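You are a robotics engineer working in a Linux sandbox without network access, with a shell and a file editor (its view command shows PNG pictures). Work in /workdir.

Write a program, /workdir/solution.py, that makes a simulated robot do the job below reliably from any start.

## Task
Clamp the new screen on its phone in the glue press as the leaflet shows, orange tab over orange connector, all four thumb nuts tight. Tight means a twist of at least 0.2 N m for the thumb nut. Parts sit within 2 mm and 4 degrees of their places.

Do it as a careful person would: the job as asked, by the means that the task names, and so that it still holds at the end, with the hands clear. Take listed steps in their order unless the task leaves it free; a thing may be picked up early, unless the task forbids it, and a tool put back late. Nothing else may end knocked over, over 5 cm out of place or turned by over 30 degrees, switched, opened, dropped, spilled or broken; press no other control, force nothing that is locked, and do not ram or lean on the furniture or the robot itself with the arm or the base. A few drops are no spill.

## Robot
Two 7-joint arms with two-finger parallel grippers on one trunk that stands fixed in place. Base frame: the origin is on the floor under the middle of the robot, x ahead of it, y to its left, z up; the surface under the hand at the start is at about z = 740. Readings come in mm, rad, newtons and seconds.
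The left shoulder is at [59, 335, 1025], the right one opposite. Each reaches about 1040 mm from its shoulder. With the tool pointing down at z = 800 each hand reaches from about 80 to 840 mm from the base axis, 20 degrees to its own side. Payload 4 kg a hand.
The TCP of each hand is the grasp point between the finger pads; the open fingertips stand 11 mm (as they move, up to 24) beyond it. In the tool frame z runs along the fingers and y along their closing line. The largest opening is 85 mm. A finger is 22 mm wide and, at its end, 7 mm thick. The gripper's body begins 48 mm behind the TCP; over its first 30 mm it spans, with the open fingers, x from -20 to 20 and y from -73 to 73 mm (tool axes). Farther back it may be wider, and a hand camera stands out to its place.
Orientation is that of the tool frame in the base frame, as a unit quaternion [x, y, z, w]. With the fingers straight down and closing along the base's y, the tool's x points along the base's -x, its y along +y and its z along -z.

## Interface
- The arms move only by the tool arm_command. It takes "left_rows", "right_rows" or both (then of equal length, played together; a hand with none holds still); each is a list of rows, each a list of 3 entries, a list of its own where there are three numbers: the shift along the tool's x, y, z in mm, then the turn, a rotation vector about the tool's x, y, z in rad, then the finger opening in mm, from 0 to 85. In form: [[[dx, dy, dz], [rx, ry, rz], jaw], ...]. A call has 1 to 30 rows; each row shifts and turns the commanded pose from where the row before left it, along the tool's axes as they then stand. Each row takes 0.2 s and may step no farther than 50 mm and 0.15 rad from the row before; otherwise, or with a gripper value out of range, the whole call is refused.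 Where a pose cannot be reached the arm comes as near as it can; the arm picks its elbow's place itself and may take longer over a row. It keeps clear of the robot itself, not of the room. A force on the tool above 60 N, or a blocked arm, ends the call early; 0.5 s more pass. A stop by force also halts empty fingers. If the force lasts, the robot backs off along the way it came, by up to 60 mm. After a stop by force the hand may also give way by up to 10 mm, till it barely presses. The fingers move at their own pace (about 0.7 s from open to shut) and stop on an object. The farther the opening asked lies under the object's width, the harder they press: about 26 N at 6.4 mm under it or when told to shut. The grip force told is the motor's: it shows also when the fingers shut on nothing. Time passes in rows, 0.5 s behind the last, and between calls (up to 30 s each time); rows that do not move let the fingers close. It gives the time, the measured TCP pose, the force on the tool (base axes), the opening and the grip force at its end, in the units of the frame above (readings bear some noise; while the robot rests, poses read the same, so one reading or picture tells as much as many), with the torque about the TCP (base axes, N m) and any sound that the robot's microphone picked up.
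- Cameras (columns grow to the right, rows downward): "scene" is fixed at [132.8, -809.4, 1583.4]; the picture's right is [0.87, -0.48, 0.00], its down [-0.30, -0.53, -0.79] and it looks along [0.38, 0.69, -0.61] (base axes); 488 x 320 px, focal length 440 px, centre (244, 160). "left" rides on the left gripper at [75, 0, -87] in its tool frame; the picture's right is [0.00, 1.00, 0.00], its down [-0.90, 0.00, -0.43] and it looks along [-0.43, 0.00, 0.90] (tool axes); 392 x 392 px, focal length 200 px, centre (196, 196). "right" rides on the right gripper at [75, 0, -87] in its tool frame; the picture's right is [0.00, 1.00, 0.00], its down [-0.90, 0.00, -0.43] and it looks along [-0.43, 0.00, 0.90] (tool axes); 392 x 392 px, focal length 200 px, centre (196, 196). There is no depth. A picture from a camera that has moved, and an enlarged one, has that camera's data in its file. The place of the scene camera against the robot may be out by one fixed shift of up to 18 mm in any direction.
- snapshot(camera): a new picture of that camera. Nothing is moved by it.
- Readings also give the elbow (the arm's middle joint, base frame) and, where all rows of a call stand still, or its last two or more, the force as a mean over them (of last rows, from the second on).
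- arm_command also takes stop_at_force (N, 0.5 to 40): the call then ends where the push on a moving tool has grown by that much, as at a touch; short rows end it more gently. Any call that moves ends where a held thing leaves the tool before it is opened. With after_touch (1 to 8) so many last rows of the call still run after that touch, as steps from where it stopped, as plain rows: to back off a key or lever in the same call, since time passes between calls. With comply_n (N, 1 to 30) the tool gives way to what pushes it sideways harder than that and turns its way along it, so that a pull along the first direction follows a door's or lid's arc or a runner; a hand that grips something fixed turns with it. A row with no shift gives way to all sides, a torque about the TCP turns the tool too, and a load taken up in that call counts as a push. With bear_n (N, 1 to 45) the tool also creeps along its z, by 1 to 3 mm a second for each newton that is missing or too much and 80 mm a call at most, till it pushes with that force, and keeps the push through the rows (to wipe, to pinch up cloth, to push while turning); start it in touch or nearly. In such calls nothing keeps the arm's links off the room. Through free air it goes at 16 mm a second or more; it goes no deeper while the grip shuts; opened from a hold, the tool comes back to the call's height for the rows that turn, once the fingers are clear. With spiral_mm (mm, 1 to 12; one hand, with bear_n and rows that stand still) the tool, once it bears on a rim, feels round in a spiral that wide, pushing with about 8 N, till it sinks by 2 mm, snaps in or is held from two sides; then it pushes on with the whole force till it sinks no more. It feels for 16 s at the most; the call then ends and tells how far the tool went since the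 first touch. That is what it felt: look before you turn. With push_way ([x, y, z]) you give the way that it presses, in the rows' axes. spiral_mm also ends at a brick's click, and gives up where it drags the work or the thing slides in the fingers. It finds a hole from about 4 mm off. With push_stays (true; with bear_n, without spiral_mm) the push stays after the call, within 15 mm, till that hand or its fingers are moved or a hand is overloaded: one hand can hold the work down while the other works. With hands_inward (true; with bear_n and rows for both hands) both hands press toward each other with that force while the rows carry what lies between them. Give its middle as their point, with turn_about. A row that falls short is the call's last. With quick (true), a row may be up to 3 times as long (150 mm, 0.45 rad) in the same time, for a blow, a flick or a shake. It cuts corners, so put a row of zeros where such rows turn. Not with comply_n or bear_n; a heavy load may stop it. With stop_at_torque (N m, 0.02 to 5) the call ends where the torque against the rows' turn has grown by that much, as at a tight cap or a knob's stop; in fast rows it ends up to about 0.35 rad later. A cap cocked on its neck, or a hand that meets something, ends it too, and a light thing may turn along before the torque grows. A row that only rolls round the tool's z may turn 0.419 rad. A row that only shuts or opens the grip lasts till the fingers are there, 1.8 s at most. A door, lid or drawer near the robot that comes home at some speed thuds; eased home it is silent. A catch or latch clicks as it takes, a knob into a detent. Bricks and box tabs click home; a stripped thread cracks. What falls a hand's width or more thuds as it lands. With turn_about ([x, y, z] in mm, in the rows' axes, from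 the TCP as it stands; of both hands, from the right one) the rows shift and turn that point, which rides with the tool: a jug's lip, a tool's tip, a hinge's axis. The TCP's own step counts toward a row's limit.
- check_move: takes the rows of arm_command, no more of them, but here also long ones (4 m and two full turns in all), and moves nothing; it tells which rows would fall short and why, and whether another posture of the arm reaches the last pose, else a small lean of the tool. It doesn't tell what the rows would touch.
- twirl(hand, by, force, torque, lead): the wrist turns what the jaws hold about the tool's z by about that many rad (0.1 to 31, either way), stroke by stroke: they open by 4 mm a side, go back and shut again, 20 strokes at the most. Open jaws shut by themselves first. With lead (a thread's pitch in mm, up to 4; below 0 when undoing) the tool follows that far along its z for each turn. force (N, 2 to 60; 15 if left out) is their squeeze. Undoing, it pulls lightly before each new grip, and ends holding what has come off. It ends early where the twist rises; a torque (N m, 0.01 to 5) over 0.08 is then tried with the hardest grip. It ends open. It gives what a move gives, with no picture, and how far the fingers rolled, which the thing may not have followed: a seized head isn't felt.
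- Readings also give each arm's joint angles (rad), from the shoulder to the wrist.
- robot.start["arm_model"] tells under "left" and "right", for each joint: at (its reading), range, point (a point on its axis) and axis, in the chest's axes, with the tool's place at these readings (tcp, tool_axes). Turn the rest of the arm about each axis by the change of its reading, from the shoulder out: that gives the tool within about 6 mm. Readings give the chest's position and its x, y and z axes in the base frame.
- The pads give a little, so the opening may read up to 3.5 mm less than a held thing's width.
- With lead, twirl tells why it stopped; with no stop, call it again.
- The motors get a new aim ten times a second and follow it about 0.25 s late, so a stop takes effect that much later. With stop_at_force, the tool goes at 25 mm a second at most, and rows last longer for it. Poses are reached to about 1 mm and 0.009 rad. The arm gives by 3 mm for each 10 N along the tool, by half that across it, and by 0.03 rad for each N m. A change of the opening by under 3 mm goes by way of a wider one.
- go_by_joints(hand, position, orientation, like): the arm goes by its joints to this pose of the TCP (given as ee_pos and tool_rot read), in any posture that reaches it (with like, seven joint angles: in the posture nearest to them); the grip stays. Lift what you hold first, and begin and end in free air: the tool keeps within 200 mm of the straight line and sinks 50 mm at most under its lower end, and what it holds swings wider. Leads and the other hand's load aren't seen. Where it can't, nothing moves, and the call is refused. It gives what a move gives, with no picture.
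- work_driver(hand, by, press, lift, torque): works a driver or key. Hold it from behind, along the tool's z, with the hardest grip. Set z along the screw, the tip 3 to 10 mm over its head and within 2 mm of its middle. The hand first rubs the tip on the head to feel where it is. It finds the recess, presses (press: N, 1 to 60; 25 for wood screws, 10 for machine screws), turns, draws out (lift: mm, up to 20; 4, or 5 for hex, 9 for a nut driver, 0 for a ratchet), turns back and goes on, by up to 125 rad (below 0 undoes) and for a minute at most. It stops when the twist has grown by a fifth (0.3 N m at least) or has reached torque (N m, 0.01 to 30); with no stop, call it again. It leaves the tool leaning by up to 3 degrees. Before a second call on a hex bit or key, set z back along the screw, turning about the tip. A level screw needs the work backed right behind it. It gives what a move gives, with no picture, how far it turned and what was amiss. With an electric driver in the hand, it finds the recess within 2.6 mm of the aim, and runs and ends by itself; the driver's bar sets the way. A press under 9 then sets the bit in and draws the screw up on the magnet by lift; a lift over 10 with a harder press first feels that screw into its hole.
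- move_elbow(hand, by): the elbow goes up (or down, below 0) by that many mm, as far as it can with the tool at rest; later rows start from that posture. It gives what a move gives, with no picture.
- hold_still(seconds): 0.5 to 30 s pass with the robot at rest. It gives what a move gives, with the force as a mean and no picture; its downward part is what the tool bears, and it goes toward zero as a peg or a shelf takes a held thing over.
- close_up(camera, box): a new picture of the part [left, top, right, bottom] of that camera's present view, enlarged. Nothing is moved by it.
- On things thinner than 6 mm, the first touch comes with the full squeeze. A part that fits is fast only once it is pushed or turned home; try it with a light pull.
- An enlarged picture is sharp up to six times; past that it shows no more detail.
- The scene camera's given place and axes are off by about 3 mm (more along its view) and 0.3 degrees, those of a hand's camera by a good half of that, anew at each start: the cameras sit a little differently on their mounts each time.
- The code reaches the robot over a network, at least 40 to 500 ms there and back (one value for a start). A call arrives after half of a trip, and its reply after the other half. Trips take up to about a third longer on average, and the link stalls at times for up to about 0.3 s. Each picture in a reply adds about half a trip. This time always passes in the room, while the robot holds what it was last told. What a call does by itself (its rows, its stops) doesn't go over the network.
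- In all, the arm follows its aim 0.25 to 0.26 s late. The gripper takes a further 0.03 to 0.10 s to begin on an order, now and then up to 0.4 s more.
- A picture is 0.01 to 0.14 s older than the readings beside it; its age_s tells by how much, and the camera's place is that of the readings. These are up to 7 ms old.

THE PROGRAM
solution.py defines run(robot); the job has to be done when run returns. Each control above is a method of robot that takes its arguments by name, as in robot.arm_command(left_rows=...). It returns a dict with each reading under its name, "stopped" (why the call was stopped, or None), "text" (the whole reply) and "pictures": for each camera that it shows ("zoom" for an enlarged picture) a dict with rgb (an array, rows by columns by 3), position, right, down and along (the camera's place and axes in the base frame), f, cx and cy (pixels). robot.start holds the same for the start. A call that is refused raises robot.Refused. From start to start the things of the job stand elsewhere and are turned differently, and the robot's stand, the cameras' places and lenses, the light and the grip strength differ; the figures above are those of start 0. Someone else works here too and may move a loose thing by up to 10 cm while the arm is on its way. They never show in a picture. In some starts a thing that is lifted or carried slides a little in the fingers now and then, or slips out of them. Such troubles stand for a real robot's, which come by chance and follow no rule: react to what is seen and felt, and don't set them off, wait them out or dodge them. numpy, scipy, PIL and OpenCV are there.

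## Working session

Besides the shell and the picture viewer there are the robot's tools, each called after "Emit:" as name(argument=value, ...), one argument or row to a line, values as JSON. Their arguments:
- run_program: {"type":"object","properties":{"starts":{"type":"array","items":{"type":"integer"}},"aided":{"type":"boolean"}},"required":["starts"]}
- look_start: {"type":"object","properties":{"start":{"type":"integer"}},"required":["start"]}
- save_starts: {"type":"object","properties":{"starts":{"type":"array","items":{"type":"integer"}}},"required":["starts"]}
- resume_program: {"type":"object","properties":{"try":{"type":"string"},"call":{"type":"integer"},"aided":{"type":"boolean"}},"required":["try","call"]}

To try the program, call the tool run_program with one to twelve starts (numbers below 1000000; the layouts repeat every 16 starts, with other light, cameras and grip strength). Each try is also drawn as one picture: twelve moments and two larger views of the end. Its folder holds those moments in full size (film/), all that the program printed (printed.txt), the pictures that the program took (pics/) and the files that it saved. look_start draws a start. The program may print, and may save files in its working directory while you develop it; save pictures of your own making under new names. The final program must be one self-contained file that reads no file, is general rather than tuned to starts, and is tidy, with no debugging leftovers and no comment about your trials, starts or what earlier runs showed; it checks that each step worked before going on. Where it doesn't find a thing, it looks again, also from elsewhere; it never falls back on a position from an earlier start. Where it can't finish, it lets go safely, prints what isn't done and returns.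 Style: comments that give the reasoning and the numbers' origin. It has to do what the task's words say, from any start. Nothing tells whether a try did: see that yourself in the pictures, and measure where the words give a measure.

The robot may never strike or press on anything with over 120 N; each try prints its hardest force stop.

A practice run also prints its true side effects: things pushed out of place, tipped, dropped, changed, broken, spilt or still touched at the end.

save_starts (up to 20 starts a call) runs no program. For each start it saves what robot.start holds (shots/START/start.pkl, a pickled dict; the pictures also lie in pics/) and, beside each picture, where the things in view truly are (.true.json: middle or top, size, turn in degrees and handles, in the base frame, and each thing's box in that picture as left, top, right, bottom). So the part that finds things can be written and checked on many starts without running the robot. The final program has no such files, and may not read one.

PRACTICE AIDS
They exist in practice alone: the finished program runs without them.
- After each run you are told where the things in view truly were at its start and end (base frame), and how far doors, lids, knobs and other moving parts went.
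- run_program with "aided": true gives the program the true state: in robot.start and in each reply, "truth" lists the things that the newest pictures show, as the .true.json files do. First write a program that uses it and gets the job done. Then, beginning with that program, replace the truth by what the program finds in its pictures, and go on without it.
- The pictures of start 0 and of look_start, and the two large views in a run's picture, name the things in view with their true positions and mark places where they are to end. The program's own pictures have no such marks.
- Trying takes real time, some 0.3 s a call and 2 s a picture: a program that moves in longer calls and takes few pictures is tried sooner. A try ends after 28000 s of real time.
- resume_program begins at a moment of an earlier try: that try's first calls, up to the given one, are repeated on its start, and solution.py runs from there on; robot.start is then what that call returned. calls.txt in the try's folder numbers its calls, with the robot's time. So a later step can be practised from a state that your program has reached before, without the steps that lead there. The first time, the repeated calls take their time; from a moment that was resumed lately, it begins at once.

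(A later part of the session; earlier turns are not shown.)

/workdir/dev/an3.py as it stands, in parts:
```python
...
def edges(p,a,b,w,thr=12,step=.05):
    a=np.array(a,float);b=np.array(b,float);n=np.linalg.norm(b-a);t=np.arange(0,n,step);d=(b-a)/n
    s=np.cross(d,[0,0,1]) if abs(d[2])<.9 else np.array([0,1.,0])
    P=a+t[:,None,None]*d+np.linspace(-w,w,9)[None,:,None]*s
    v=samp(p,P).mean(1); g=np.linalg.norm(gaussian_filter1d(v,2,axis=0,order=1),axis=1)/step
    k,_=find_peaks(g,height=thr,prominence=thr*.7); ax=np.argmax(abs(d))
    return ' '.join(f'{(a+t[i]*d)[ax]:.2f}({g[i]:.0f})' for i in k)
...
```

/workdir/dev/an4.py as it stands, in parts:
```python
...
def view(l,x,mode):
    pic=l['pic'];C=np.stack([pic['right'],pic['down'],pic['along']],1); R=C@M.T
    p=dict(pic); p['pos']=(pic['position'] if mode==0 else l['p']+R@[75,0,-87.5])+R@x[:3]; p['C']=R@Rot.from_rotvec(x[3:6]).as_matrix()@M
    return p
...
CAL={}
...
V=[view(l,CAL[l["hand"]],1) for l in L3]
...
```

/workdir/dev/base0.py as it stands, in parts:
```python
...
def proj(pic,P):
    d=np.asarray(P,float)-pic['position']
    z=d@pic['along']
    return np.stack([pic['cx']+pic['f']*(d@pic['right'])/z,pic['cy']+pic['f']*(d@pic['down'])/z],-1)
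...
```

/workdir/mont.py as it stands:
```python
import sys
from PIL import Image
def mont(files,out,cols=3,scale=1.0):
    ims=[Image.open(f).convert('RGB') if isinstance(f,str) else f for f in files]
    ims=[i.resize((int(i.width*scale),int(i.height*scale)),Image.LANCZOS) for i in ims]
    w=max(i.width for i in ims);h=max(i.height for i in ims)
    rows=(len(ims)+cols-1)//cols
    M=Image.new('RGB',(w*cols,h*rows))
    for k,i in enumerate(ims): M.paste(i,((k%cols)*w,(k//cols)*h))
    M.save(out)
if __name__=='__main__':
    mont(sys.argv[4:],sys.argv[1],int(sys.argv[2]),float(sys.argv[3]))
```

Emit:
run_program(
  starts=[0],
)

```text
start 0: the program ran to its end; ended at 162 s after 34 calls; force stops 0; side effects: none; picture: runs/007_start0/film.png
truly, at the start (base frame, mm): phone mould middle [782.0, 179.0, 748.0], turned -89.0 degrees; open phone middle [640.0, 315.0, 757.0], turned -90.0 degrees; replacement screen middle [550.0, 316.0, 754.0], turned -90.0 degrees; pressure pad middle [549.0, 129.0, 744.0], turned 171.0 degrees; press plate middle [683.0, -119.0, 756.0], turned -100.0 degrees; rubber buffer middle [592.0, -8.0, 745.0], turned -31.0 degrees; rubber buffer middle [546.0, 4.0, 745.0], turned 49.0 degrees; rubber buffer middle [646.0, -223.0, 745.0], turned 11.0 degrees; rubber buffer middle [541.0, 57.0, 745.0], turned 112.0 degrees; thumb nut middle [477.0, 202.0, 747.0], turned 96.0 degrees; thumb nut middle [641.0, 201.0, 747.0], turned -168.0 degrees; thumb nut middle [487.0, -241.0, 747.0], turned 176.0 degrees; thumb nut middle [671.0, -5.0, 747.0], turned -110.0 degrees; screen parts board middle [640.0, 315.0, 746.0], turned -90.0 degrees
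truly, at the end (base frame, mm): phone mould middle [782.0, 179.0, 748.0], turned -89.0 degrees; open phone middle [640.0, 315.0, 757.0], turned -90.0 degrees; replacement screen middle [550.0, 316.0, 754.0], turned -90.0 degrees; pressure pad middle [549.0, 129.0, 744.0], turned 171.0 degrees; press plate middle [683.0, -119.0, 756.0], turned -100.0 degrees; rubber buffer middle [592.0, -8.0, 745.0], turned -31.0 degrees; rubber buffer middle [546.0, 4.0, 745.0], turned 49.0 degrees; rubber buffer middle [646.0, -223.0, 745.0], turned 11.0 degrees; rubber buffer middle [541.0, 57.0, 745.0], turned 112.0 degrees; thumb nut middle [628.0, 144.0, 803.0], turned -96.0 degrees; thumb nut middle [641.0, 201.0, 747.0], turned -168.0 degrees; thumb nut middle [487.0, -241.0, 747.0], turned 176.0 degrees; thumb nut middle [671.0, -5.0, 747.0], turned -110.0 degrees; screen parts board middle [640.0, 315.0, 746.0], turned -90.0 degrees; leaflet middle [960.0, 80.0, 873.0], turned -86.0 degrees; loan phone middle [728.0, -425.0, 814.0], turned -90.0 degrees
ow 7 (left hand): the force on the tool changed by as much as was asked; the commanded pose now lies on the row's line, as far along as the tool got | {}
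push t 23.5 [628.  143.9 827. ] q7 -0.201 w 25.4 g 25.6 F [ 2.2 -1.   1.1] T [0.05, -0.01, -0.02] | None | {}
push t 24.4 [628.  143.9 826.9] q7 -0.199 w 25.4 g 25.4 F [ 1.6 -1.1  3.6] T [0.09, 0.0, -0.02] | None | {}
push t 25.2 [628.  143.9 826.9] q7 -0.199 w 25.4 g 26.2 F [-0.1 -0.8  3.9] T [0.07, 0.02, -0.01] | None | {}
bear t 27.2 [628.  143.9 826.9] q7 -0.199 w 25.4 g 25.4 F [ 2.  -1.7  3.8] T [0.07, 0.01, 0.0] | None | {}
turn t 29.0 [627.9 143.9 826.8] q7 0.307 w 25.4 g 25.3 F [ 1.8 -1.5  2.3] T [0.01, 0.02, -0.04] | None | {}
turn t 30.6 [627.9 143.9 826.6] q7 0.82 w 25.4 g 25.6 F [ 0.1 -0.6  4.9] T [-0.01, -0.06, 0.0] | None | {}
turn t 32.2 [627.9 143.9 826.5] q7 1.33 w 25.4 g 25.6 F [ 2.1 -0.6  4.9] T [-0.03, -0.07, 0.06] | None | {}
turn t 33.8 [627.8 143.8 826.2] q7 1.843 w 25.4 g 25.2 F [ 1.2 -0.8  3.5] T [-0.06, -0.1, 0.03] | None | {}
open t 35.3 [627.7 143.9 826.1] q7 1.843 w 35.9 g 0.1 F [0.5 0.6 0.1] T [0.0, -0.01, 0.0] | None | {}
twirl t 67.4 [628.1 144.  826.1] q7 1.82 w 39.8 g 0.0 F [-0.2  0.1  0.7] T [0.01, 0.03, 0.01] | None | {'fingers rolled': 6.283, 'strokes': 3}
twirl t 99.8 [628.  143.9 825. ] q7 1.812 w 38.5 g 0.0 F [-0.2  0.  -0.2] T [-0.03, 0.04, 0.02] | None | {'fingers rolled': 6.283, 'strokes': 3}
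twirl t 159.4 [627.7 144.6 822.9] q7 2.89 w 37.5 g 0.0 F [-0.4  0.3 -0.7] T [0.01, 0.0, 0.01] | None | {'fingers rolled': 13.788, 'strokes': 5}
time_s: 159.4
left_ee_pos: [627.7, 144.6, 822.9]
left_tool_rot: [0.243, 0.97, -0.007, 0.001]
left_contact_force: [-0.4, 0.3, -0.7]
left_mean force: [0.06, -0.25, 0.13]
left_wrist_torque: [0.01, 0.0, 0.01]
left_grip_width: 37.5
left_grip_force: 0.0
left_joint angles: [-0.042, 1.025, -0.782, 1.199, 0.695, 1.175, 2.89]
left_elbow: [416.2, 350.7, 1245.0]
right_ee_pos: [420.5, -300.2, 999.7]
right_tool_rot: [0.707, 0.708, 0.001, -0.001]
right_contact_force: [-0.3, -0.1, 0.2]
right_mean force: [0.27, 0.04, 0.07]
right_wrist_torque: [-0.01, -0.01, -0.02]
right_grip_width: 85.2
right_grip_force: 0.0
right_joint angles: [0.113, 0.178, 0.044, 1.817, -0.012, 1.145, 1.508]
right_elbow: [132.9, -324.4, 1439.8]
chest position: [-0.2, 0.0, 1024.8]
chest axes: [[1.0, 0.0, 0.0], [0.0, 1.0, 0.0], [0.0, 0.0, 1.0]]
fingers rolled: 13.788
strokes: 5
left go [627.7 144.6 862.9] 3.14 err [ -0.9   0.3 -32.7] [-0.15  1.52 -1.83  1.19  1.61  1.82  3.06] None
```

```bash
cd /workdir; cut -c1-420 runs/007_start0/printed.txt | head -20; python3 - <<'EOF'
import pickle
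from PIL import Image
from mont import mont
L=pickle.load(open('runs/007_start0/log.pkl','rb'))
mont([Image.fromarray(l['pic']['rgb']) for l in L],'pics/m1.png',4,.8)
EOF
```

```text
grip 30 t 11.4 [476.8 202.  766. ] q7 -0.133 w 30.4 g 0.1 F [-0.6 -0.1  0.4] T [0.01, 0.0, -0.01] | None | {}
grip 24 t 12.6 [476.8 202.  766. ] q7 -0.133 w 26.0 g 7.7 F [ 0.5  0.5 -0.5] T [0.02, 0.0, 0.01] | None | {}
grip 22 t 13.7 [476.8 202.  766. ] q7 -0.133 w 26.0 g 12.5 F [0.1 0.6 0.5] T [-0.03, -0.04, 0.0] | None | {}
grip 20 t 14.6 [476.8 202.  766. ] q7 -0.133 w 25.4 g 20.0 F [ 0.5  0.2 -0.2] T [0.01, -0.02, 0.03] | None | {}
grip 0 t 15.5 [476.8 202.  766. ] q7 -0.133 w 25.4 g 25.5 F [ 0.5 -0.1  0.1] T [-0.03, -0.01, 0.03] | None | {}
touch t 22.6 [628.  143.9 827. ] q7 -0.199 w 25.4 g 25.6 F [ 0.9 -1.   0.2] T [0.07, -0.05, 0.0] | stopped in row 7 (left hand): the force on the tool changed by as much as was asked; the commanded pose now lies on the row's line, as far along as the tool got | {}
push t 23.5 [628.  143.9 827. ] q7 -0.201 w 25.4 g 25.6 F [ 2.2 -1.   1.1] T [0.05, -0.01, -0.02] | None | {}
push t 24.4 [628.  143.9 826.9] q7 -0.199 w 25.4 g 25.4 F [ 1.6 -1.1  3.6] T [0.09, 0.0, -0.02] | None | {}
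push t 25.2 [628.  143.9 826.9] q7 -0.199 w 25.4 g 26.2 F [-0.1 -0.8  3.9] T [0.07, 0.02, -0.01] | None | {}
bear t 27.2 [628.  143.9 826.9] q7 -0.199 w 25.4 g 25.4 F [ 2.  -1.7  3.8] T [0.07, 0.01, 0.0] | None | {}
turn t 29.0 [627.9 143.9 826.8] q7 0.307 w 25.4 g 25.3 F [ 1.8 -1.5  2.3] T [0.01, 0.02, -0.04] | None | {}
turn t 30.6 [627.9 143.9 826.6] q7 0.82 w 25.4 g 25.6 F [ 0.1 -0.6  4.9] T [-0.01, -0.06, 0.0] | None | {}
turn t 32.2 [627.9 143.9 826.5] q7 1.33 w 25.4 g 25.6 F [ 2.1 -0.6  4.9] T [-0.03, -0.07, 0.06] | None | {}
turn t 33.8 [627.8 143.8 826.2] q7 1.843 w 25.4 g 25.2 F [ 1.2 -0.8  3.5] T [-0.06, -0.1, 0.03] | None | {}
open t 35.3 [627.7 143.9 826.1] q7 1.843 w 35.9 g 0.1 F [0.5 0.6 0.1] T [0.0, -0.01, 0.0] | None | {}
twirl t 67.4 [628.1 144.  826.1] q7 1.82 w 39.8 g 0.0 F [-0.2  0.1  0.7] T [0.01, 0.03, 0.01] | None | {'fingers rolled': 6.283, 'strokes': 3}
twirl t 99.8 [628.  143.9 825. ] q7 1.812 w 38.5 g 0.0 F [-0.2  0.  -0.2] T [-0.03, 0.04, 0.02] | None | {'fingers rolled': 6.283, 'strokes': 3}
twirl t 159.4 [627.7 144.6 822.9] q7 2.89 w 37.5 g 0.0 F [-0.4  0.3 -0.7] T [0.01, 0.0, 0.01] | None | {'fingers rolled': 13.788, 'strokes': 5}
time_s: 159.4
left_ee_pos: [627.7, 144.6, 822.9]
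```

View /workdir/pics/m1.png

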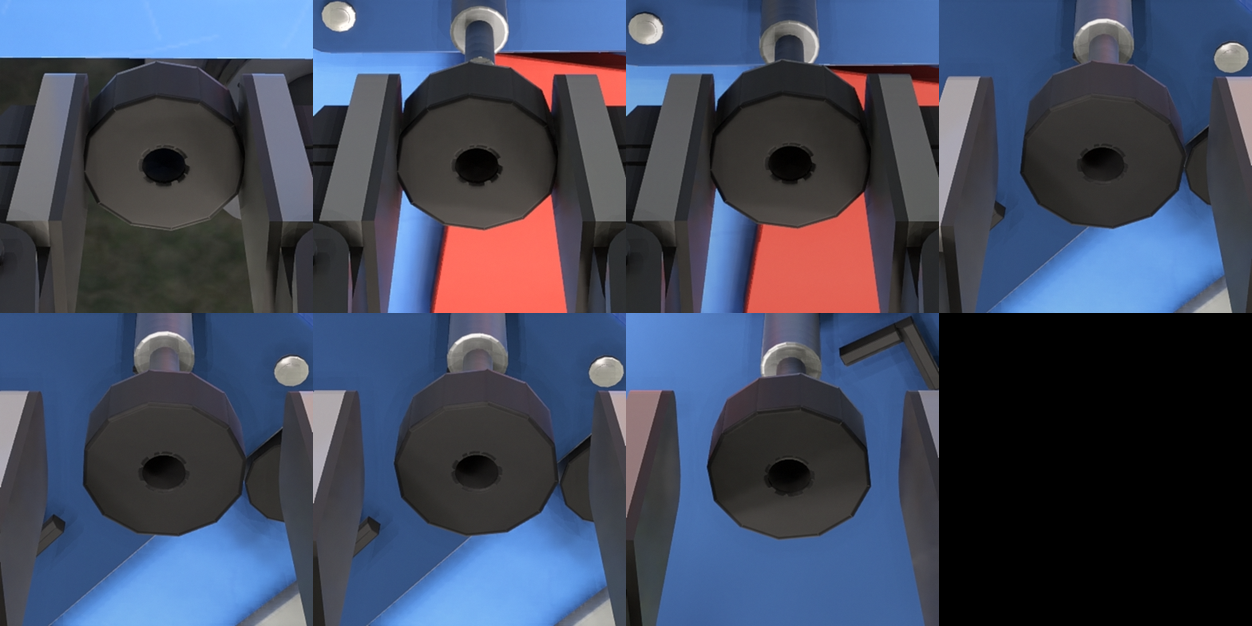

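```bash
cd /workdir; cat > dev/an6.py <<'EOF'
import sys; sys.path.insert(0,'dev'); sys.path.insert(0,'.')
from an4 import *
V0=[view(l,CAL[l['hand']],1) for l in L]
for v in (V0[17],V[10]):
  print('phone')
  for y,nm in((268,'orange'),(310,'batt'),(353,'pcb')): print(nm,edges(v,[608,y,760],[672,y,760],2,40))
  print('along',edges(v,[640,250,760],[640,380,760],2,40))
  print('rim',edges(v,[608,310,761.1],[620,310,761.1],2,40),edges(v,[660,310,761.1],[672,310,761.1],2,40),'|',edges(v,[640,250,761.1],[640,263,761.1],2,40),edges(v,[640,368,761.1],[640,380,761.1],2,40))
for v in (V0[19],V[11]):
  print('screen',edges(v,[520,266,755.5],[580,266,755.5],2,40),'|',edges(v,[520,355,755.5],[580,355,755.5],2,40),'|',edges(v,[550,250,755.5],[550,380,755.5],2,40),'|',edges(v,[565,250,755.5],[565,380,755.5],2,40))
# mould: free fit of hand-picked outline
from scipy.optimize import least_squares
def green(c): return c[...,1]-(c[...,0]+c[...,2])/2
def model(d):
    L_,W,t,h,Wp=d; E=[]
    for s in(-1,1):
        for x in np.linspace(-38,38,16): E.append((x,s*W,0,s,t))
        for x in list(np.linspace(44,57,4))+list(-np.linspace(44,57,4)): E.append((x,s*Wp,0,s,h))
        for y in np.linspace(-6,6,6): E.append((s*L_,y,s,0,t))
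    return np.array(E)
def pts(x,v):
    R=Rot.from_rotvec(x[3:6]).as_matrix()@Rot.from_rotvec([0,0,-np.pi/2]).as_matrix(); E=model(x[6:]); c=(v['pos']-x[:3])@R
    face=((c[:2]-E[:,:2])*E[:,2:4]).sum(1)>0
    P=np.c_[E[:,:2],np.where(face,0,E[:,4])]; T=np.c_[-E[:,3],E[:,2],0*E[:,0]];N=np.c_[E[:,2:4],0*E[:,0]]
    return P@R.T+x[:3],T@R.T,N@R.T
x=np.array([782,179,743,.052,0,.017,63,30,5,10,30.]); vs=[V[7],V[8],V[9],V0[21]]
for rng in (10,6,4,3):
    ob=[]
    for v in vs:
        P,T,N=pts(x,v);u=proj(v,P);t=proj(v,P+T*.1)-u;n=np.c_[-t[:,1],t[:,0]];n/=np.linalg.norm(n,axis=1)[:,None];n*=np.sign(((proj(v,P+N*.1)-u)*n).sum(1))[:,None]
        s=np.arange(-rng-3,rng+3,.1);U=u[:,None]+s[None,:,None]*n[:,None]
        im=v['rgb'].astype(float); f=map_coordinates(green(im)/(im.sum(-1)+12),[U[...,1],U[...,0]],order=1);g=-gaussian_filter1d(f,8,axis=1,order=1);k=g.argmax(1)
        ok=(u>15).all(1)&(u<377).all(1)&(g.max(1)>.003); ob.append((v,u+s[k][:,None]*n,n,ok))
    def res(x): return np.concatenate([(((proj(v,pts(x,v)[0])-u)*n).sum(1)*160/v['f'])[ok] for v,u,n,ok in ob])
    s=least_squares(res,x,loss='soft_l1',f_scale=.1,x_scale='jac');x=s.x
print(x[:3],x[3:6]*57.3,x[6:],np.median(abs(s.fun)),len(s.fun))
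v=V0[23]
c=np.array([549,129,748.6]);a=np.radians(171)
print('pad',edges(v,c+[-65,0,0],c+[65,0,0],1,40),edges(v,c+[0,-32,0],c+[0,32,0],1,40),v['pos'])
print('buffer',edges(V0[29],[533,4,750],[559,4,750],.3,40),V0[29]['pos'])
print('knob',edges(V[16],[663,-119,772],[703,-119,772],.3,20),edges(V[16],[683,-139,772],[683,-99,772],.3,20),V[16]['pos'])
EOF
python3 dev/an6.py
```

```text
phone
orange 613.35(164) 613.90(264) 614.70(136) 615.55(304) 617.20(291) 630.30(134) 648.25(123) 661.45(304) 663.05(291) 664.35(167) 665.10(186)
batt 613.45(62) 614.05(144) 614.85(120) 615.70(263) 617.35(273) 619.55(241) 659.45(232) 661.60(302) 663.25(280) 664.60(78) 665.30(122)
pcb 614.20(91) 615.90(237) 617.55(263) 619.75(135) 659.65(146) 661.70(243) 663.45(244) 665.70(69)
along 256.75(837) 257.80(317) 258.15(449) 259.15(117) 260.00(290) 261.65(255) 275.80(144) 281.55(223) 335.25(174) 339.45(120) 365.15(119) 369.20(193) 371.00(241) 371.85(131) 372.75(286) 373.65(274)
rim 613.65(62) 614.20(144) 615.00(121) 615.90(263) 617.50(271) 619.70(245) 661.45(305) 663.10(276) 664.45(77) 665.15(123) | 256.85(837) 257.90(319) 258.25(449) 259.25(118) 260.10(292) 261.75(255) 368.55(194) 370.35(242) 371.20(131) 372.10(288) 373.00(276)
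phone
orange 611.50(58) 614.00(220) 614.55(219) 615.60(269) 617.25(282) 630.30(132) 648.60(108) 661.55(216) 663.25(207) 664.15(121) 664.80(244) 665.80(197)
batt 611.65(82) 614.15(68) 614.65(97) 615.80(247) 617.45(250) 619.60(231) 659.55(169) 661.80(179) 663.35(221) 665.05(114)
pcb 610.30(43) 611.85(86) 616.00(228) 617.70(224) 619.80(136) 659.80(125) 661.85(153) 663.70(204)
along 255.60(610) 257.70(90) 258.20(135) 260.00(300) 261.65(242) 275.80(137) 281.60(217) 335.45(181) 339.45(118) 365.35(83) 369.40(143) 371.15(168) 372.80(130) 374.00(113)
rim 611.25(81) 613.75(67) 614.25(96) 615.40(248) 617.05(252) 619.20(229) 661.00(177) 662.60(224) 664.25(111) | 255.70(587) 257.80(85) 258.30(135) 260.10(305) 261.70(243) 368.65(143) 370.40(169) 372.05(132) 373.20(112)
screen 525.15(249) 540.35(361) 558.55(332) 573.85(238) | 525.55(187) 574.05(162) | 256.90(895) 259.80(211) 272.15(313) 367.90(137) 369.20(163) 371.90(88) | 256.90(902) 259.65(278) 371.90(87)
screen 524.75(176) 540.50(361) 558.50(336) 573.75(225) | 524.65(108) 525.30(140) 574.25(174) | 255.50(779) 259.60(199) 272.00(357) 367.75(135) 369.10(143) 371.80(103) | 254.80(827) 259.60(337) 371.80(108)
[782.1  179.23 743.99] [2.83 0.6  0.46] [62.93 29.91  4.94  8.44 29.82] 0.047349705100479665 166
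pad 492.50(130) 605.15(143) 609.85(128) 104.35(167) 153.05(157) [550.29  88.91 926.04]
buffer 535.30(53) 537.15(472) 542.60(440) 549.55(600) 555.05(396) 556.90(49) [545.64  45.82 927.33]
knob 669.95(145) 694.20(38) 695.60(24) 698.55(178) -131.20(199) -130.30(65) -129.45(22) -106.95(37) -106.00(190) [ 734.28 -118.82  938.76]
```

```bash
cd /workdir; cat > dev/p1_model.py <<'EOF'
"""Clamp a new screen on its phone in the glue press.

The leaflet's order is: mould, phone, screen, pressure pad, press plate, four rubber buffers,
four thumb nuts. The hand cameras first survey the bench and are calibrated on the press. Each
part is then looked at closely, gripped, measured in the fingers, lowered by feel and looked at
again in its place. Last, the nuts are tightened crosswise against the wrist's torque reading.

Lengths are in mm, angles in rad, forces in N. A pose is a 4 x 4 matrix in the base frame.
"""
from dataclasses import dataclass

import cv2
import numpy as np
from scipy.ndimage import gaussian_filter1d, map_coordinates
from scipy.optimize import least_squares
from scipy.spatial.transform import Rotation

# ------------------------------------------------------------------------------------------------
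# Poses
# ------------------------------------------------------------------------------------------------

UP = np.array([0.0, 0.0, 1.0])


def rotation(vector):
    return Rotation.from_rotvec(vector).as_matrix()


def pose_of(position=(0, 0, 0), axes=np.eye(3)):
    pose = np.eye(4)
    pose[:3, :3], pose[:3, 3] = axes, position
    return pose


def level_pose(x=0.0, y=0.0, z=0.0, yaw=0.0):
    return pose_of((x, y, z), rotation(yaw * UP))


def shifted(pose, shift):
    """The pose moved along the base axes."""
    return pose_of(pose[:3, 3] + shift, pose[:3, :3])


def nudged(pose, change):
    """The pose after a shift and a turn (six numbers) along its own axes."""
    return pose @ pose_of(change[:3], rotation(change[3:]))


def inverse(pose):
    return np.linalg.inv(pose)


def carry(pose, points):
    """Points given in the pose's own frame, in the frame that the pose is given in."""
    return np.asarray(points, float) @ pose[:3, :3].T + pose[:3, 3]


def yaw_of(pose):
    return np.arctan2(pose[1, 0], pose[0, 0])


def tilt_of(pose):
    return np.arccos(np.clip(pose[2, 2], -1, 1))


def wrapped(angle, period=2 * np.pi):
    return (angle + period / 2) % period - period / 2


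def apart(pose, other):
    """Distance as seen from above."""
    return np.linalg.norm(pose[:2, 3] - other[:2, 3])


def ramp(value, low, high):
    return np.clip((value - low) / (high - low), 0, 1)


# ------------------------------------------------------------------------------------------------
# The parts. Outlines were measured in calibrated close-ups, heights by touch. A part's frame has
# its origin in the middle of its underside, x along its length (towards the orange end) and z up.
# ------------------------------------------------------------------------------------------------

@dataclass
class Edges:
    """Points on edges that have one colour on their inner side."""
    colour: str
    points: np.ndarray   # x, y
    normals: np.ndarray  # pointing outward
    section: list        # corners of the wall under these points: (mm outward, z)


def side(colour, start, end, section, pitch=5.0):
    """A straight edge; the inside lies to the left on the way from start to end."""
    start, end = np.array(start, float), np.array(end, float)
    length = np.linalg.norm(end - start)
    points = np.linspace(start, end, max(3, int(length / pitch) + 1))
    dx, dy = (end - start) / length
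    return Edges(colour, points, np.tile([dy, -dx], (len(points), 1)), section)


def joined(pieces):
    return Edges(pieces[0].colour, np.vstack([p.points for p in pieces]),
                 np.vstack([p.normals for p in pieces]), pieces[0].section)


def rectangle(colour, x0, x1, y, section, corner=2.0, pitch=5.0):
    return joined([side(colour, (x0 + corner, -y), (x1 - corner, -y), section, pitch),
                   side(colour, (x1, corner - y), (x1, y - corner), section, pitch),
                   side(colour, (x1 - corner, y), (x0 + corner, y), section, pitch),
                   side(colour, (x0, y - corner), (x0, corner - y), section, pitch)])


def circle(colour, radius, section, count=48, middle=(0, 0)):
    angles = np.arange(count) * 2 * np.pi / count
    normals = np.stack([np.cos(angles), np.sin(angles)], 1)
    return Edges(colour, np.add(middle, radius * normals), normals, section)


def mirrored(edges):
    """The edges and their mirror images in the other three quadrants."""
    return joined([Edges(edges.colour, edges.points * sign, edges.normals * sign, edges.section)
                   for sign in ((1, 1), (-1, 1), (1, -1), (-1, -1))])


def wall(height):
    return [(0, 0), (0, height)]


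def printed(z):
    return [(0, z)]


@dataclass
class Kind:
    """What is known beforehand about one sort of part."""
    name: str
    size: tuple            # length, width, height
    edges: list
    spot: tuple            # colour and x, y of a patch from which the search for it starts
    period: float = np.pi  # it is the same after this turn; 0 for a round part
    grip: float = 0.0      # width between the fingers
    tips: float = 0.0      # height of the fingertips over its underside when it is gripped
    any_way: bool = False  # it may be gripped from any side


QUADRANTS = [(1, 1), (-1, -1), (1, -1), (-1, 1)]  # crosswise, the order for tightening

# The press's frame lies in the top of its base, with x along the phone.
BASE_HEIGHT = 12.0
STUDS = [(44.0 * a, 46.5 * b) for a, b in QUADRANTS]
RIVETS = [(77.0 * a, 55.0 * b) for a, b in QUADRANTS]
STUD_HEIGHT, SHOULDER_HEIGHT, GUIDE_HEIGHT = 49.1, 22.0, 4.0
BOARD_HEIGHT, PEDESTAL_HEIGHT = 5.7, 12.7  # the parts board, and its rests for phone and screen
MOULD_FLOOR, PHONE_FLOOR = 5.0, 7.3
KNOB_RADIUS, KNOB_TOP = 12.0, 32.0
PITCH = 1.0  # M6 thread

RIVET_EDGES = joined([circle('metal', 3.9, printed(0.4), 16, rivet) for rivet in RIVETS])
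PRESS = Kind('press', (174, 130, 0), spot=('metal', RIVETS[0]),
             edges=[RIVET_EDGES, rectangle('shaded', -87, 87, 65, printed(0), 8, 12)])
BOARD = Kind('parts board', (160, 270, BOARD_HEIGHT), spot=('metal', (65, 120)),
             edges=[rectangle('metal', -80, 80, 135, wall(BOARD_HEIGHT), 8, 12)])
MOULD = Kind('mould', (126, 60, 9.5), spot=('green', (0, 0)), grip=60, tips=1.2, edges=[
    mirrored(side('green', (38, 29.9), (2, 29.9), wall(MOULD_FLOOR))),
    mirrored(side('green', (57, 29.9), (45, 29.9), wall(8.5), 4)),
    mirrored(side('green', (62.9, 1), (62.9, 5), wall(MOULD_FLOOR))),
    mirrored(side('green', (62.9, 13), (62.9, 25), wall(MOULD_FLOOR) + [(-1.2, 8.5)], 4))])
PHONE = Kind('phone', (116, 52, 8.4), spot=('yellow', (47, 0)), period=2 * np.pi, grip=52, tips=1.8,
             edges=[rectangle('yellow', 39.65, 53.8, 9.0, printed(PHONE_FLOOR), pitch=2.5),
                    rectangle('dark', -19.85, 33.9, 20.0, printed(PHONE_FLOOR)),
                    rectangle('green', -49.75, -24.0, 20.0, printed(PHONE_FLOOR), pitch=4)])
SCREEN = Kind('screen', (112.3, 48.6, 2.7), spot=('yellow', (50, 0)), period=2 * np.pi, grip=48.6,
              tips=0.5, edges=[
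                  rectangle('yellow', 43.7, 56.1, 9.05, printed(2.7), pitch=2),
                  mirrored(side('dark', (51, 24.3), (2, 24.3), printed(2.6))),
                  mirrored(side('dark', (56.1, 12), (56.1, 20), printed(2.6), 2.5)),
                  side('dark', (-56.1, 9), (-56.1, -9), printed(2.6), 3)])
PAD = Kind('pressure pad', (112, 48, 8.6), spot=('red', (0, 0)), grip=48, tips=2.0,
           edges=[rectangle('red', -55.8, 55.8, 24, wall(8.4), 5, 4)])
PLATE = Kind('press plate', (132, 120, 8), spot=('dark', (0, 0)), grip=2 * KNOB_RADIUS, tips=12.0,
             any_way=True, edges=[rectangle('pale', -66, 66, 60, wall(8), 4),
                                  circle('dark', KNOB_RADIUS, [(0, 8), (0, KNOB_TOP - 0.5)], 24)])
BUFFER = Kind('rubber buffer', (18, 18, 10), spot=('yellow', (0, 0)), period=0, grip=18, tips=1.8,
              any_way=True, edges=[circle('yellow', 8.95, wall(9.8))])
# The nut has twelve sides, 26 mm across the corners; 12.75 is its mean radius.
NUT = Kind('thumb nut', (26, 26, 14), spot=('dark', (0, 0)), period=0, grip=26, tips=2.0,
           any_way=True, edges=[circle('dark', 12.75, [(0, 0.3), (0, 13.6)])])

# ------------------------------------------------------------------------------------------------
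# The hand, in the tool's frame
# ------------------------------------------------------------------------------------------------

TOOL_DOWN = np.diag([-1.0, 1.0, -1.0])
CAMERA_PITCH = np.arctan2(0.43, 0.9028)
NOMINAL_MOUNT = pose_of((75, 0, -87.5), np.array([
    [0, 1, 0], [-np.cos(CAMERA_PITCH), 0, -np.sin(CAMERA_PITCH)],
    [-np.sin(CAMERA_PITCH), 0, np.cos(CAMERA_PITCH)]]).T)
FINGER_HALF_WIDTH = 11.0


def tip_reach(opening):
    """How far the fingertips stand beyond the TCP. They swing on a link 57.5 mm long, whose end
    stands 37 mm out when they are open: 10.8 mm then, 23.9 mm when they are shut."""
    return 10.8 + np.sqrt(57.5 ** 2 - (37 - (85 - opening) / 2) ** 2) - 44.0


def finger_boxes(opening):
    """Boxes (x, y and z ranges) round both fingers: the pad, its carrier, and the links."""
    tip, face = tip_reach(opening), opening / 2
    one = [((-FINGER_HALF_WIDTH, FINGER_HALF_WIDTH), (face, face + 7.5), (tip - 38, tip)),
           ((-14, 14), (face + 1, face + 15), (tip - 45, tip - 22)),
           ((-20, 20), (max(face - 8, 0), face + 32), (-78, tip - 38))]
    return one + [(x, (-y[1], -y[0]), z) for x, y, z in one]


def box_points(box, pitch=np.inf):
    """The box's corners, with a grid of that pitch on its two faces across z."""
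    x, y = [np.linspace(a, b, max(2, int(np.ceil((b - a) / pitch)) + 1)) for a, b in box[:2]]
    return np.stack(np.meshgrid(x, y, box[2]), -1).reshape(-1, 3)


EOF
cat > dev/p2_vision.py <<'EOF'
# ------------------------------------------------------------------------------------------------
# Pictures
# ------------------------------------------------------------------------------------------------

def likeness(colour, rgb):
    """How much pixels look like a colour, about 0 to 1. The pixels are scaled so that the bench's
    blue channel is 1. Shares of the channel sum are used, as they hardly depend on the light:
    blue less red is about 0.33 on the bench and the press, 0.2 on the clear plate and 0 on grey."""
    red, green, blue = np.moveaxis(rgb / (rgb.sum(-1, keepdims=True) + 0.05), -1, 0)
    if colour == 'green':
        return ramp(green - np.maximum(red, blue), 0.04, 0.14)
    if colour == 'red':
        return ramp(red - np.maximum(green, blue), 0.18, 0.30)
    if colour == 'yellow':
        return ramp(np.minimum(red, green) - blue, 0.08, 0.20)
    if colour == 'pale':  # only the step from one side of an edge to the other has a meaning
        return (0.4 - (blue - red)) / 0.08
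    if colour == 'shaded':  # likewise
        return -np.log(rgb.max(-1) + 0.02) / 0.3
    bluish = ramp(blue - red, 0.10, 0.24)
    if colour == 'blue':
        return bluish
    if colour == 'metal':
        return (1 - bluish) * ramp(rgb.min(-1), 0.15, 0.3)
    return ramp(rgb.max(-1), 0.7, 0.35) * (1 - 0.9 * bluish) * ramp(np.ptp(rgb, axis=-1), 0.3, 0.15)


class Camera:
    """A hand camera's calibration."""

    def __init__(self, picture, tool):
        self.mount = NOMINAL_MOUNT
        # The place that a picture states and the TCP reading differ by a fixed shift of about 1 mm.
        self.bias = picture['position'] - carry(tool, NOMINAL_MOUNT[:3, 3])
        rgb = picture['rgb'].astype(float)
        bench = rgb[(rgb[..., 2] > 1.6 * rgb[..., 0]) & (rgb[..., 2] > 60)]
        self.level = np.median(bench[:, 2]) if len(bench) else 200.0


class View:
    """A picture of a hand camera, with what is needed to measure in it."""

    def __init__(self, picture, camera, opening):
        self.camera, self.opening = camera, opening
        self.rgb = picture['rgb'].astype(np.float32) / np.float32(camera.level)
        self.focus = picture['f']
        self.centre = np.array([picture['cx'], picture['cy']]) - 0.5  # pixel middles are at +0.5
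        axes = np.stack([picture['right'], picture['down'], picture['along']], 1)
        stated = pose_of(picture['position'], Rotation.from_matrix(axes).as_matrix())
        self.stated_tool = stated @ inverse(NOMINAL_MOUNT)
        self.hidden = np.zeros(self.rgb.shape[:2], np.uint8)
        for box in finger_boxes(opening) + [((-20, 20), (-45, 45), (-78, -46))]:
            self.hide(carry(self.tool, box_points(box)))

    @property
    def tool(self):
        return shifted(self.stated_tool, -self.camera.bias)

    @property
    def pose(self):
        return self.tool @ self.camera.mount

    def project(self, points):
        local = carry(inverse(self.pose), points)
        return local[..., :2] / np.maximum(local[..., 2:], 1) * self.focus + self.centre

    def hide(self, points):
        """Leaves out what lies behind the convex body with these corners."""
        hull = cv2.convexHull(np.clip(self.project(points), -2e4, 2e4).round().astype(np.int32))
        cv2.fillConvexPoly(self.hidden, hull, 1)
        cv2.polylines(self.hidden, [hull], True, 1, 1 + 2 * int(self.focus / 150))

    def shows(self, pixels):
        at = [pixels[..., 1], pixels[..., 0]]
        return map_coordinates(self.hidden, at, order=0, mode='constant', cval=1) == 0

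    def colours(self, pixels):
        at = [pixels[..., 1], pixels[..., 0]]
        return np.stack([map_coordinates(self.rgb[..., c], at, order=1, mode='nearest')
                         for c in range(3)], -1)


# ------------------------------------------------------------------------------------------------
# Coarse search: the bench as seen from straight above
# ------------------------------------------------------------------------------------------------

MAP_CORNER = np.array([230.0, -480.0])  # with MAP_SIZE: all that the hands reach on the bench
MAP_SIZE = (760, 1120)                  # one cell a millimetre


def look_up(grid, points):
    """The values of a map at base-frame points."""
    rows = np.clip(points[..., 0] - MAP_CORNER[0] + 0.5, 0, MAP_SIZE[0] - 1).astype(np.int32)
    columns = np.clip(points[..., 1] - MAP_CORNER[1] + 0.5, 0, MAP_SIZE[1] - 1).astype(np.int32)
    return grid[rows, columns]


def top_view(views, z):
    """The views laid on the plane at height z; each cell comes from the view most straight over
    it. Cells that no view shows get the bench's colour."""
    cells = np.moveaxis(np.indices(MAP_SIZE), 0, -1) + MAP_CORNER
    points = np.dstack([cells, np.full(MAP_SIZE, z)])
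    rgb = np.tile(np.float32([0.36, 0.6, 1.0]), MAP_SIZE + (1,))
    best = np.full(MAP_SIZE, np.inf)
    for view in views:
        pixels = view.project(points).astype(np.float32)
        hidden = cv2.remap(view.hidden, pixels, None, cv2.INTER_NEAREST, borderValue=1)
        offset = np.linalg.norm(cells - view.pose[:2, 3], axis=-1)
        better = (hidden == 0) & (offset < best)
        colours = cv2.remap(view.rgb, pixels, None, cv2.INTER_LINEAR,
                            borderMode=cv2.BORDER_REPLICATE)
        rgb[better], best[better] = colours[better], offset[better]
    return cv2.GaussianBlur(rgb, (0, 0), 0.8)


def without_floor(dark):
    """Drops dark areas much larger than the screen, which is the largest dark part."""
    _, labels, stats, _ = cv2.connectedComponentsWithStats((dark > 0.5).astype(np.uint8))
    return dark * (stats[labels, cv2.CC_STAT_AREA] < 9000)


def search(kind, views, z):
    """Places where a part of this kind may lie on a surface at height z, as (score, pose), the
    best first. The score is the share of its edges that show the right change of colour."""
    rgb = top_view(views, z + kind.size[2] * 0.6)
    colour, spot = kind.spot
    maps = {c: likeness(c, rgb) for c in {colour} | {edges.colour for edges in kind.edges}}
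    patches = without_floor(maps[colour]) if colour == 'dark' else maps[colour]
    step = 2 if kind.size[0] < 30 or kind is PRESS else 5 if kind is BOARD else 3
    if kind.period == 0:  # a ring's middle is its hole
        patches = cv2.blur(patches, (11, 11))
    elif kind is PRESS:  # its patch is a rivet, much smaller than the board or the leaflet
        patches = patches * (cv2.blur(patches, (21, 21)) < 0.5)
    starts = np.argwhere(patches[::step, ::step] > 0.4) * step + MAP_CORNER
    if len(starts) == 0:
        return []
    span = 3.0 if kind in (PRESS, PHONE, SCREEN) else 4.5  # from an edge to the pixels compared
    found = []
    for yaw in np.arange(0, kind.period or 1e-3, np.radians(2 if kind is PRESS else 3)):
        turn = rotation(yaw * UP)[:2, :2]
        middles = starts - turn @ spot
        steps = []
        for edges in kind.edges:
            thin = slice(None, None, 1 + len(edges.points) // 50)
            points, normals = edges.points[thin] @ turn.T, edges.normals[thin] @ turn.T
            inner, outer = [look_up(maps[edges.colour], middles[:, None] + points + d * normals)
                            for d in (-span, span)]
            steps.append(np.clip(inner - outer, 0, 1))
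        scores = np.hstack(steps).mean(1)
        found += [(scores[i], *middles[i], yaw) for i in np.flatnonzero(scores > 0.35)]
    found = np.array(sorted(found, reverse=True)).reshape(-1, 4)
    places = []
    while len(found) and len(places) < 12:
        score, x, y, yaw = found[0]
        near = np.linalg.norm(found[:, 1:3] - (x, y), axis=1) < 0.8 * kind.size[1]
        # The score has a flat top, so its middle is a better guess than its highest point.
        turns = wrapped(found[:, 3] - yaw, kind.period or 1)
        top = near & (found[:, 0] > score - 0.04) & (abs(turns) < 0.2)
        places.append((score, level_pose(*found[top, 1:3].mean(0), z, yaw + turns[top].mean())))
        found = found[~near]
    return places


# ------------------------------------------------------------------------------------------------
# Fine measurement: fitting a part's edges to close-ups
# ------------------------------------------------------------------------------------------------

@dataclass
class Sighting:
    """Edge points of a part and the pixels at which one view shows them."""
    view: View
    points: np.ndarray   # in the part's frame
    pixels: np.ndarray
    normals: np.ndarray  # across the edge, in the picture
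    scale: np.ndarray    # mm a pixel
    expected: int        # how many points ought to show

    def misses(self, pose):
        """How far, in mm, the edges of a part at this pose lie from those seen."""
        offsets = self.view.project(carry(pose, self.points)) - self.pixels
        return (offsets * self.normals).sum(1) * self.scale


def sight(edges, view, pose, reach):
    """Looks for the edges within reach (mm) of where a part at this pose would have them."""
    eye = carry(inverse(pose), view.pose[:3, 3])
    # Of a wall's corners, the one that the camera sees farthest out makes the outline.
    out, height = np.array(edges.section, float).T
    eye_out = ((eye[:2] - edges.points) * edges.normals).sum(1)
    corner = np.argmax((out - eye_out[:, None]) / (eye[2] - height), axis=1)
    points = np.c_[edges.points + out[corner, None] * edges.normals, height[corner]]
    outward = np.c_[edges.normals, np.zeros(len(points))]
    pixels = view.project(carry(pose, points))
    along = view.project(carry(pose, points + 0.1 * np.cross(UP, outward))) - pixels
    along /= np.linalg.norm(along, axis=1, keepdims=True) + 1e-9
    across = np.stack([along[:, 1], -along[:, 0]], 1)
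    away = view.project(carry(pose, points + 0.1 * outward)) - pixels
    across *= np.sign((away * across).sum(1))[:, None]
    scale = np.linalg.norm(points - eye, axis=1) / view.focus

    # Colour profiles across the edge in half pixels, each the mean of five lines.
    span = max(reach / np.median(scale), 2.0)
    steps = np.arange(-int(2 * span) - 6, int(2 * span) + 7) / 2
    lines = pixels[:, None] + steps[:, None] * across[:, None]
    profile = np.mean([view.colours(lines + d * along[:, None]) for d in (-2, -1, 0, 1, 2)], axis=0)
    clear = view.shows(lines)
    slope = np.linalg.norm(gaussian_filter1d(profile, 1.6, axis=1, order=1), axis=2)
    like = likeness(edges.colour, profile)
    drop = np.clip(np.roll(like, 5, 1) - np.roll(like, -5, 1), 0, 1)
    before, after = np.roll(slope, 1, 1), np.roll(slope, -1, 1)
    usable = ((slope >= before) & (slope > after) & (drop > 0.2) & (slope > 0.006)
              & (abs(steps) <= span) & np.roll(clear, 5, 1) & np.roll(clear, -5, 1))
    merit = usable * np.sqrt(slope) * drop * np.exp(-0.5 * (steps / span) ** 2)
    best = (np.arange(len(points)), merit.argmax(1))
    seen = merit[best] > 0
    bend = np.maximum(2 * slope[best] - before[best] - after[best], 1e-9)
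    peak = steps[best[1]] + 0.25 * (after[best] - before[best]) / bend  # top of the parabola
    due = clear[:, len(steps) // 2 - 5] & clear[:, len(steps) // 2 + 5]
    return Sighting(view, points[seen], (pixels + peak[:, None] * across)[seen], across[seen],
                    scale[seen], int((seen | due).sum()))


def robust_solve(misses, spread, tolerance):
    """The small changes that make misses(changes) least. spread is how large each is expected to
    be; misses well over the tolerance hardly count. Neighbouring edge points share their errors,
    so each counts as if it were good to twice the tolerance."""
    def residuals(x):
        return np.r_[misses(x * spread) * weights / (2 * tolerance), x]

    x = np.zeros(len(spread))
    for widen in (4, 2, 1, 1):
        weights = 1 / np.sqrt(1 + (misses(x * spread) / (widen * tolerance)) ** 2)
        x = least_squares(residuals, x, method='lm', max_nfev=30).x
    return x * spread


def fit(kind, views, guess, spread, reach=7.0):
    """Refines a part's pose; spread is the guess's doubt along and about the part's own axes.
    Returns the pose and the share of the visible edges that lie within 0.5 mm of it."""
    pose, share = guess, 0.0
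    spread = np.array(spread, float)
    if kind.period == 0:
        spread[5] = 1e-6
    for reach in (reach, 0.6 * reach, min(reach, 2.5), 1.2, 0.9):
        sightings = [sight(edges, view, pose, reach) for view in views for edges in kind.edges]
        if sum(len(s.points) for s in sightings) < 12:
            return guess, 0.0
        so_far = inverse(guess) @ pose
        so_far = np.r_[so_far[:3, 3], Rotation.from_matrix(so_far[:3, :3]).as_rotvec()]

        def misses(change):
            return np.concatenate([s.misses(nudged(guess, change)) for s in sightings])

        change = robust_solve(misses, spread, max(0.12, reach / 8), so_far)
        pose = nudged(guess, change)
        share = (abs(misses(change)) < 0.5).sum() / sum(s.expected for s in sightings)
    return pose, share


EOF
python3 - <<'EOF'
import re
s=open('/workdir/dev/p2_vision.py').read()
s=s.replace("def robust_solve(misses, spread, tolerance):","def robust_solve(misses, spread, tolerance, start):").replace("    x = np.zeros(len(spread))\n    for widen","    x = start / spread\n    for widen")
open('/workdir/dev/p2_vision.py','w').write(s)
s=open('/workdir/dev/p1_model.py').read()
s=s.replace("@dataclass\nclass Kind:","@dataclass(eq=False)\nclass Kind:")
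open('/workdir/dev/p1_model.py','w').write(s)
EOF
cat > dev/t1.py <<'EOF'
import sys,pickle,time; sys.path.insert(0,'.')
exec(open('dev/p1_model.py').read()+open('dev/p2_vision.py').read())
from PIL import Image
from mont import mont
np.set_printoptions(precision=2,suppress=True,linewidth=170)
def overlay(view,kind,pose,k=1):
    im=np.clip(view.rgb*view.camera.level,0,255).astype(np.uint8).copy()
    im[view.hidden>0]=(im[view.hidden>0]*.6+[60,0,60]).astype(np.uint8)
    im=cv2.resize(im,None,fx=k,fy=k,interpolation=cv2.INTER_CUBIC)
    for e in kind.edges:
        s=sight(e,view,pose,.9)
        for u,m in zip(s.pixels,s.misses(pose)): cv2.circle(im,tuple(int(x) for x in np.round((u+.5)*k-.5)),1,(0,255,0) if abs(m)<.25 else (255,0,0),-1)
    return Image.fromarray(im)
def show(p): return f'{p[:3,3]} yaw {np.degrees(yaw_of(p)):.2f} tilt {np.degrees(p[:2,2])}'
if __name__=='__main__':
    L=pickle.load(open('runs/004_start0/log.pkl','rb'));L3=pickle.load(open('runs/006_start0/log.pkl','rb'));L7=pickle.load(open('runs/007_start0/log.pkl','rb'))
    s0=pickle.load(open('shots/0/start.pkl','rb'))
    cams={h:Camera(s0['pictures'][h],pose_of(s0[h+'_ee_pos'],Rotation.from_quat(s0[h+'_tool_rot']).as_matrix())) for h in('left','right')}
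    cams['left'].bias=np.array([.2,-1.28,.1]); cams['left'].mount=pose_of([-.2,-.39,1.58],rotation([1.4e-3,3.2e-3,-3e-3]))@NOMINAL_MOUNT
    print([c.level for c in cams.values()])
    V=lambda l:View(l['pic'],cams[l['hand']],l['width'])
    ims=[]
    free=[5,5,4,.1,.1,.1]
    for kind,ls,g in [(PHONE,[L[17],L3[10]],(642,313,751,-1.53)),(SCREEN,[L[19],L3[11]],(552,313,754,-1.53)),(MOULD,[L[21],L3[9]],(780,177,740,-1.53)),(PAD,[L[23]],(547,131,741,3.0)),(PLATE,[L[25],L3[16],L3[18]],(681,-121,740,-1.72)),(NUT,[L[27]],(489,-243,740,0)),(BUFFER,[L[29]],(548,2,740,0)),(NUT,L7[1:4],(628,144,802,0))]:
        for l in ls:
            t=time.time(); v=V(l); p,sh=fit(kind,[v],level_pose(*g),free if kind.period else [5,5,4,.01,.01,.1]); print(kind.name,show(p),round(sh,2),round(time.time()-t,2),l['p'])
            ims.append(overlay(v,kind,p))
    mont([ims[i] for i in (0,2,4,5,6,7,12,14)],'pics/m1.png',4,1)
    v=[View(s0['pictures'][h],cams[h],85) for h in cams]
    for kind,z in [(PRESS,752),(BOARD,740),(MOULD,740),(PHONE,752.7),(SCREEN,752.7),(PAD,740),(PLATE,740),(BUFFER,740),(NUT,740)]:
        t=time.time(); r=search(kind,v,z); print(kind.name,[(round(s,2),p[:2,3].round().tolist(),round(np.degrees(yaw_of(p)))) for s,p in r[:7]],round(time.time()-t,1))
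EOF
python3 dev/t1.py 2>&1 | sed 's/np.float[0-9]*//g'
```

```text
[(180.0), (250.0)]
phone [639.85 315.86 753.07] yaw -90.17 tilt [ 0.07 -0.17] 1.0 0.41 [640.  349.9 840.2]
phone [639.91 315.91 753.12] yaw -90.17 tilt [0.33 0.01] 1.0 0.41 [603.8 348.6 827.7]
screen [550.14 316.3  753.53] yaw -90.17 tilt [-0.42  0.08] 0.85 1.2 [549.4 349.9 839.6]
screen [549.57 315.97 753.54] yaw -90.33 tilt [-0.22  0.35] 0.78 0.77 [512.1 347.2 827. ]
mould [782.17 179.81 743.33] yaw -89.42 tilt [-0.2  -2.88] 1.0 0.64 [776.6 215.4 840.1]
mould [782.22 179.48 743.56] yaw -89.48 tilt [-0.19 -2.86] 0.98 0.76 [744.1 219.  814.1]
pressure pad [548.71 129.8  739.62] yaw 171.00 tilt [0.45 3.46] 0.96 0.38 [549.4 163.9 840.3]
press plate [ 681.83 -120.19  740.22] yaw -100.39 tilt [ 0.29 -0.16] 0.92 0.43 [ 683.7 -154.   840.2]
press plate [ 680.53 -117.88  740.37] yaw -100.51 tilt [-0.23 -0.48] 0.89 0.64 [ 658.4 -119.1  851.3]
press plate [ 681.58 -120.41  739.35] yaw -100.42 tilt [0.11 0.06] 0.88 0.57 [ 635.6 -158.1  836. ]
thumb nut [ 486.29 -245.41  732.05] yaw -0.00 tilt [0.02 0.25] 0.71 0.3 [ 486.3 -276.   841.3]
rubber buffer [545.68   1.94 740.43] yaw 0.00 tilt [ 0.13 -0.01] 1.0 0.25 [545.7 -30.  839.8]
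thumb nut [621.08 144.62 799.46] yaw -0.00 tilt [-0.09 -0.01] 0.88 0.27 [627.5 144.6 832.1]
thumb nut [622.53 143.94 795.09] yaw 0.00 tilt [-0.07  0.01] 0.81 0.28 [628.  143.9 826.9]
thumb nut [632.32 148.02 794.58] yaw -0.00 tilt [0.17 0.13] 0.85 0.27 [627.7 143.9 826.1]
press [((0.55), [675.0, 98.0], 90), ((0.43), [579.0, -373.0], 92), ((0.36), [724.0, 189.0], 174), ((0.35), [357.0, 23.0], 176)] 9.6
parts board [((0.99), [640.0, 315.0], 90), ((0.46), [361.0, 435.0], 0), ((0.38), [838.0, 6.0], 0), ((0.37), [656.0, 676.0], 177)] 2.2
mould [((0.95), [782.0, 180.0], 89), ((0.38), [786.0, 230.0], 84), ((0.38), [782.0, 131.0], 91)] 0.9
phone [((0.83), [641.0, 316.0], -90)] 1.2
screen [((0.64), [550.0, 317.0], -90), ((0.37), [639.0, 320.0], -86)] 1.1
pressure pad [((1.0), [550.0, 130.0], 171), ((0.48), [510.0, 136.0], 171), ((0.46), [592.0, 122.0], 170)] 0.7
press plate [((0.8), [690.0, -120.0], 80), ((0.58), [567.0, 327.0], 89), ((0.5), [678.0, -2.0], 144), ((0.48), [646.0, 200.0], 64), ((0.39), [478.0, 202.0], 101), ((0.37), [662.0, 328.0], 92)] 2.9
rubber buffer [((0.98), [648.0, 270.0], 0), ((0.96), [594.0, -8.0], 0), ((0.96), [543.0, 56.0], 0), ((0.95), [553.0, 266.0], 0), ((0.92), [549.0, 3.0], 0), ((0.81), [649.0, -225.0], 0)] 0.9
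thumb nut [((1.0), [477.0, 202.0], 0), ((0.99), [642.0, 199.0], 0), ((0.99), [675.0, -3.0], 0), ((0.91), [489.0, -241.0], 0), ((0.82), [699.0, -121.0], 0), ((0.55), [651.0, 292.0], 0), ((0.51), [636.0, 293.0], 0)] 1.0
```

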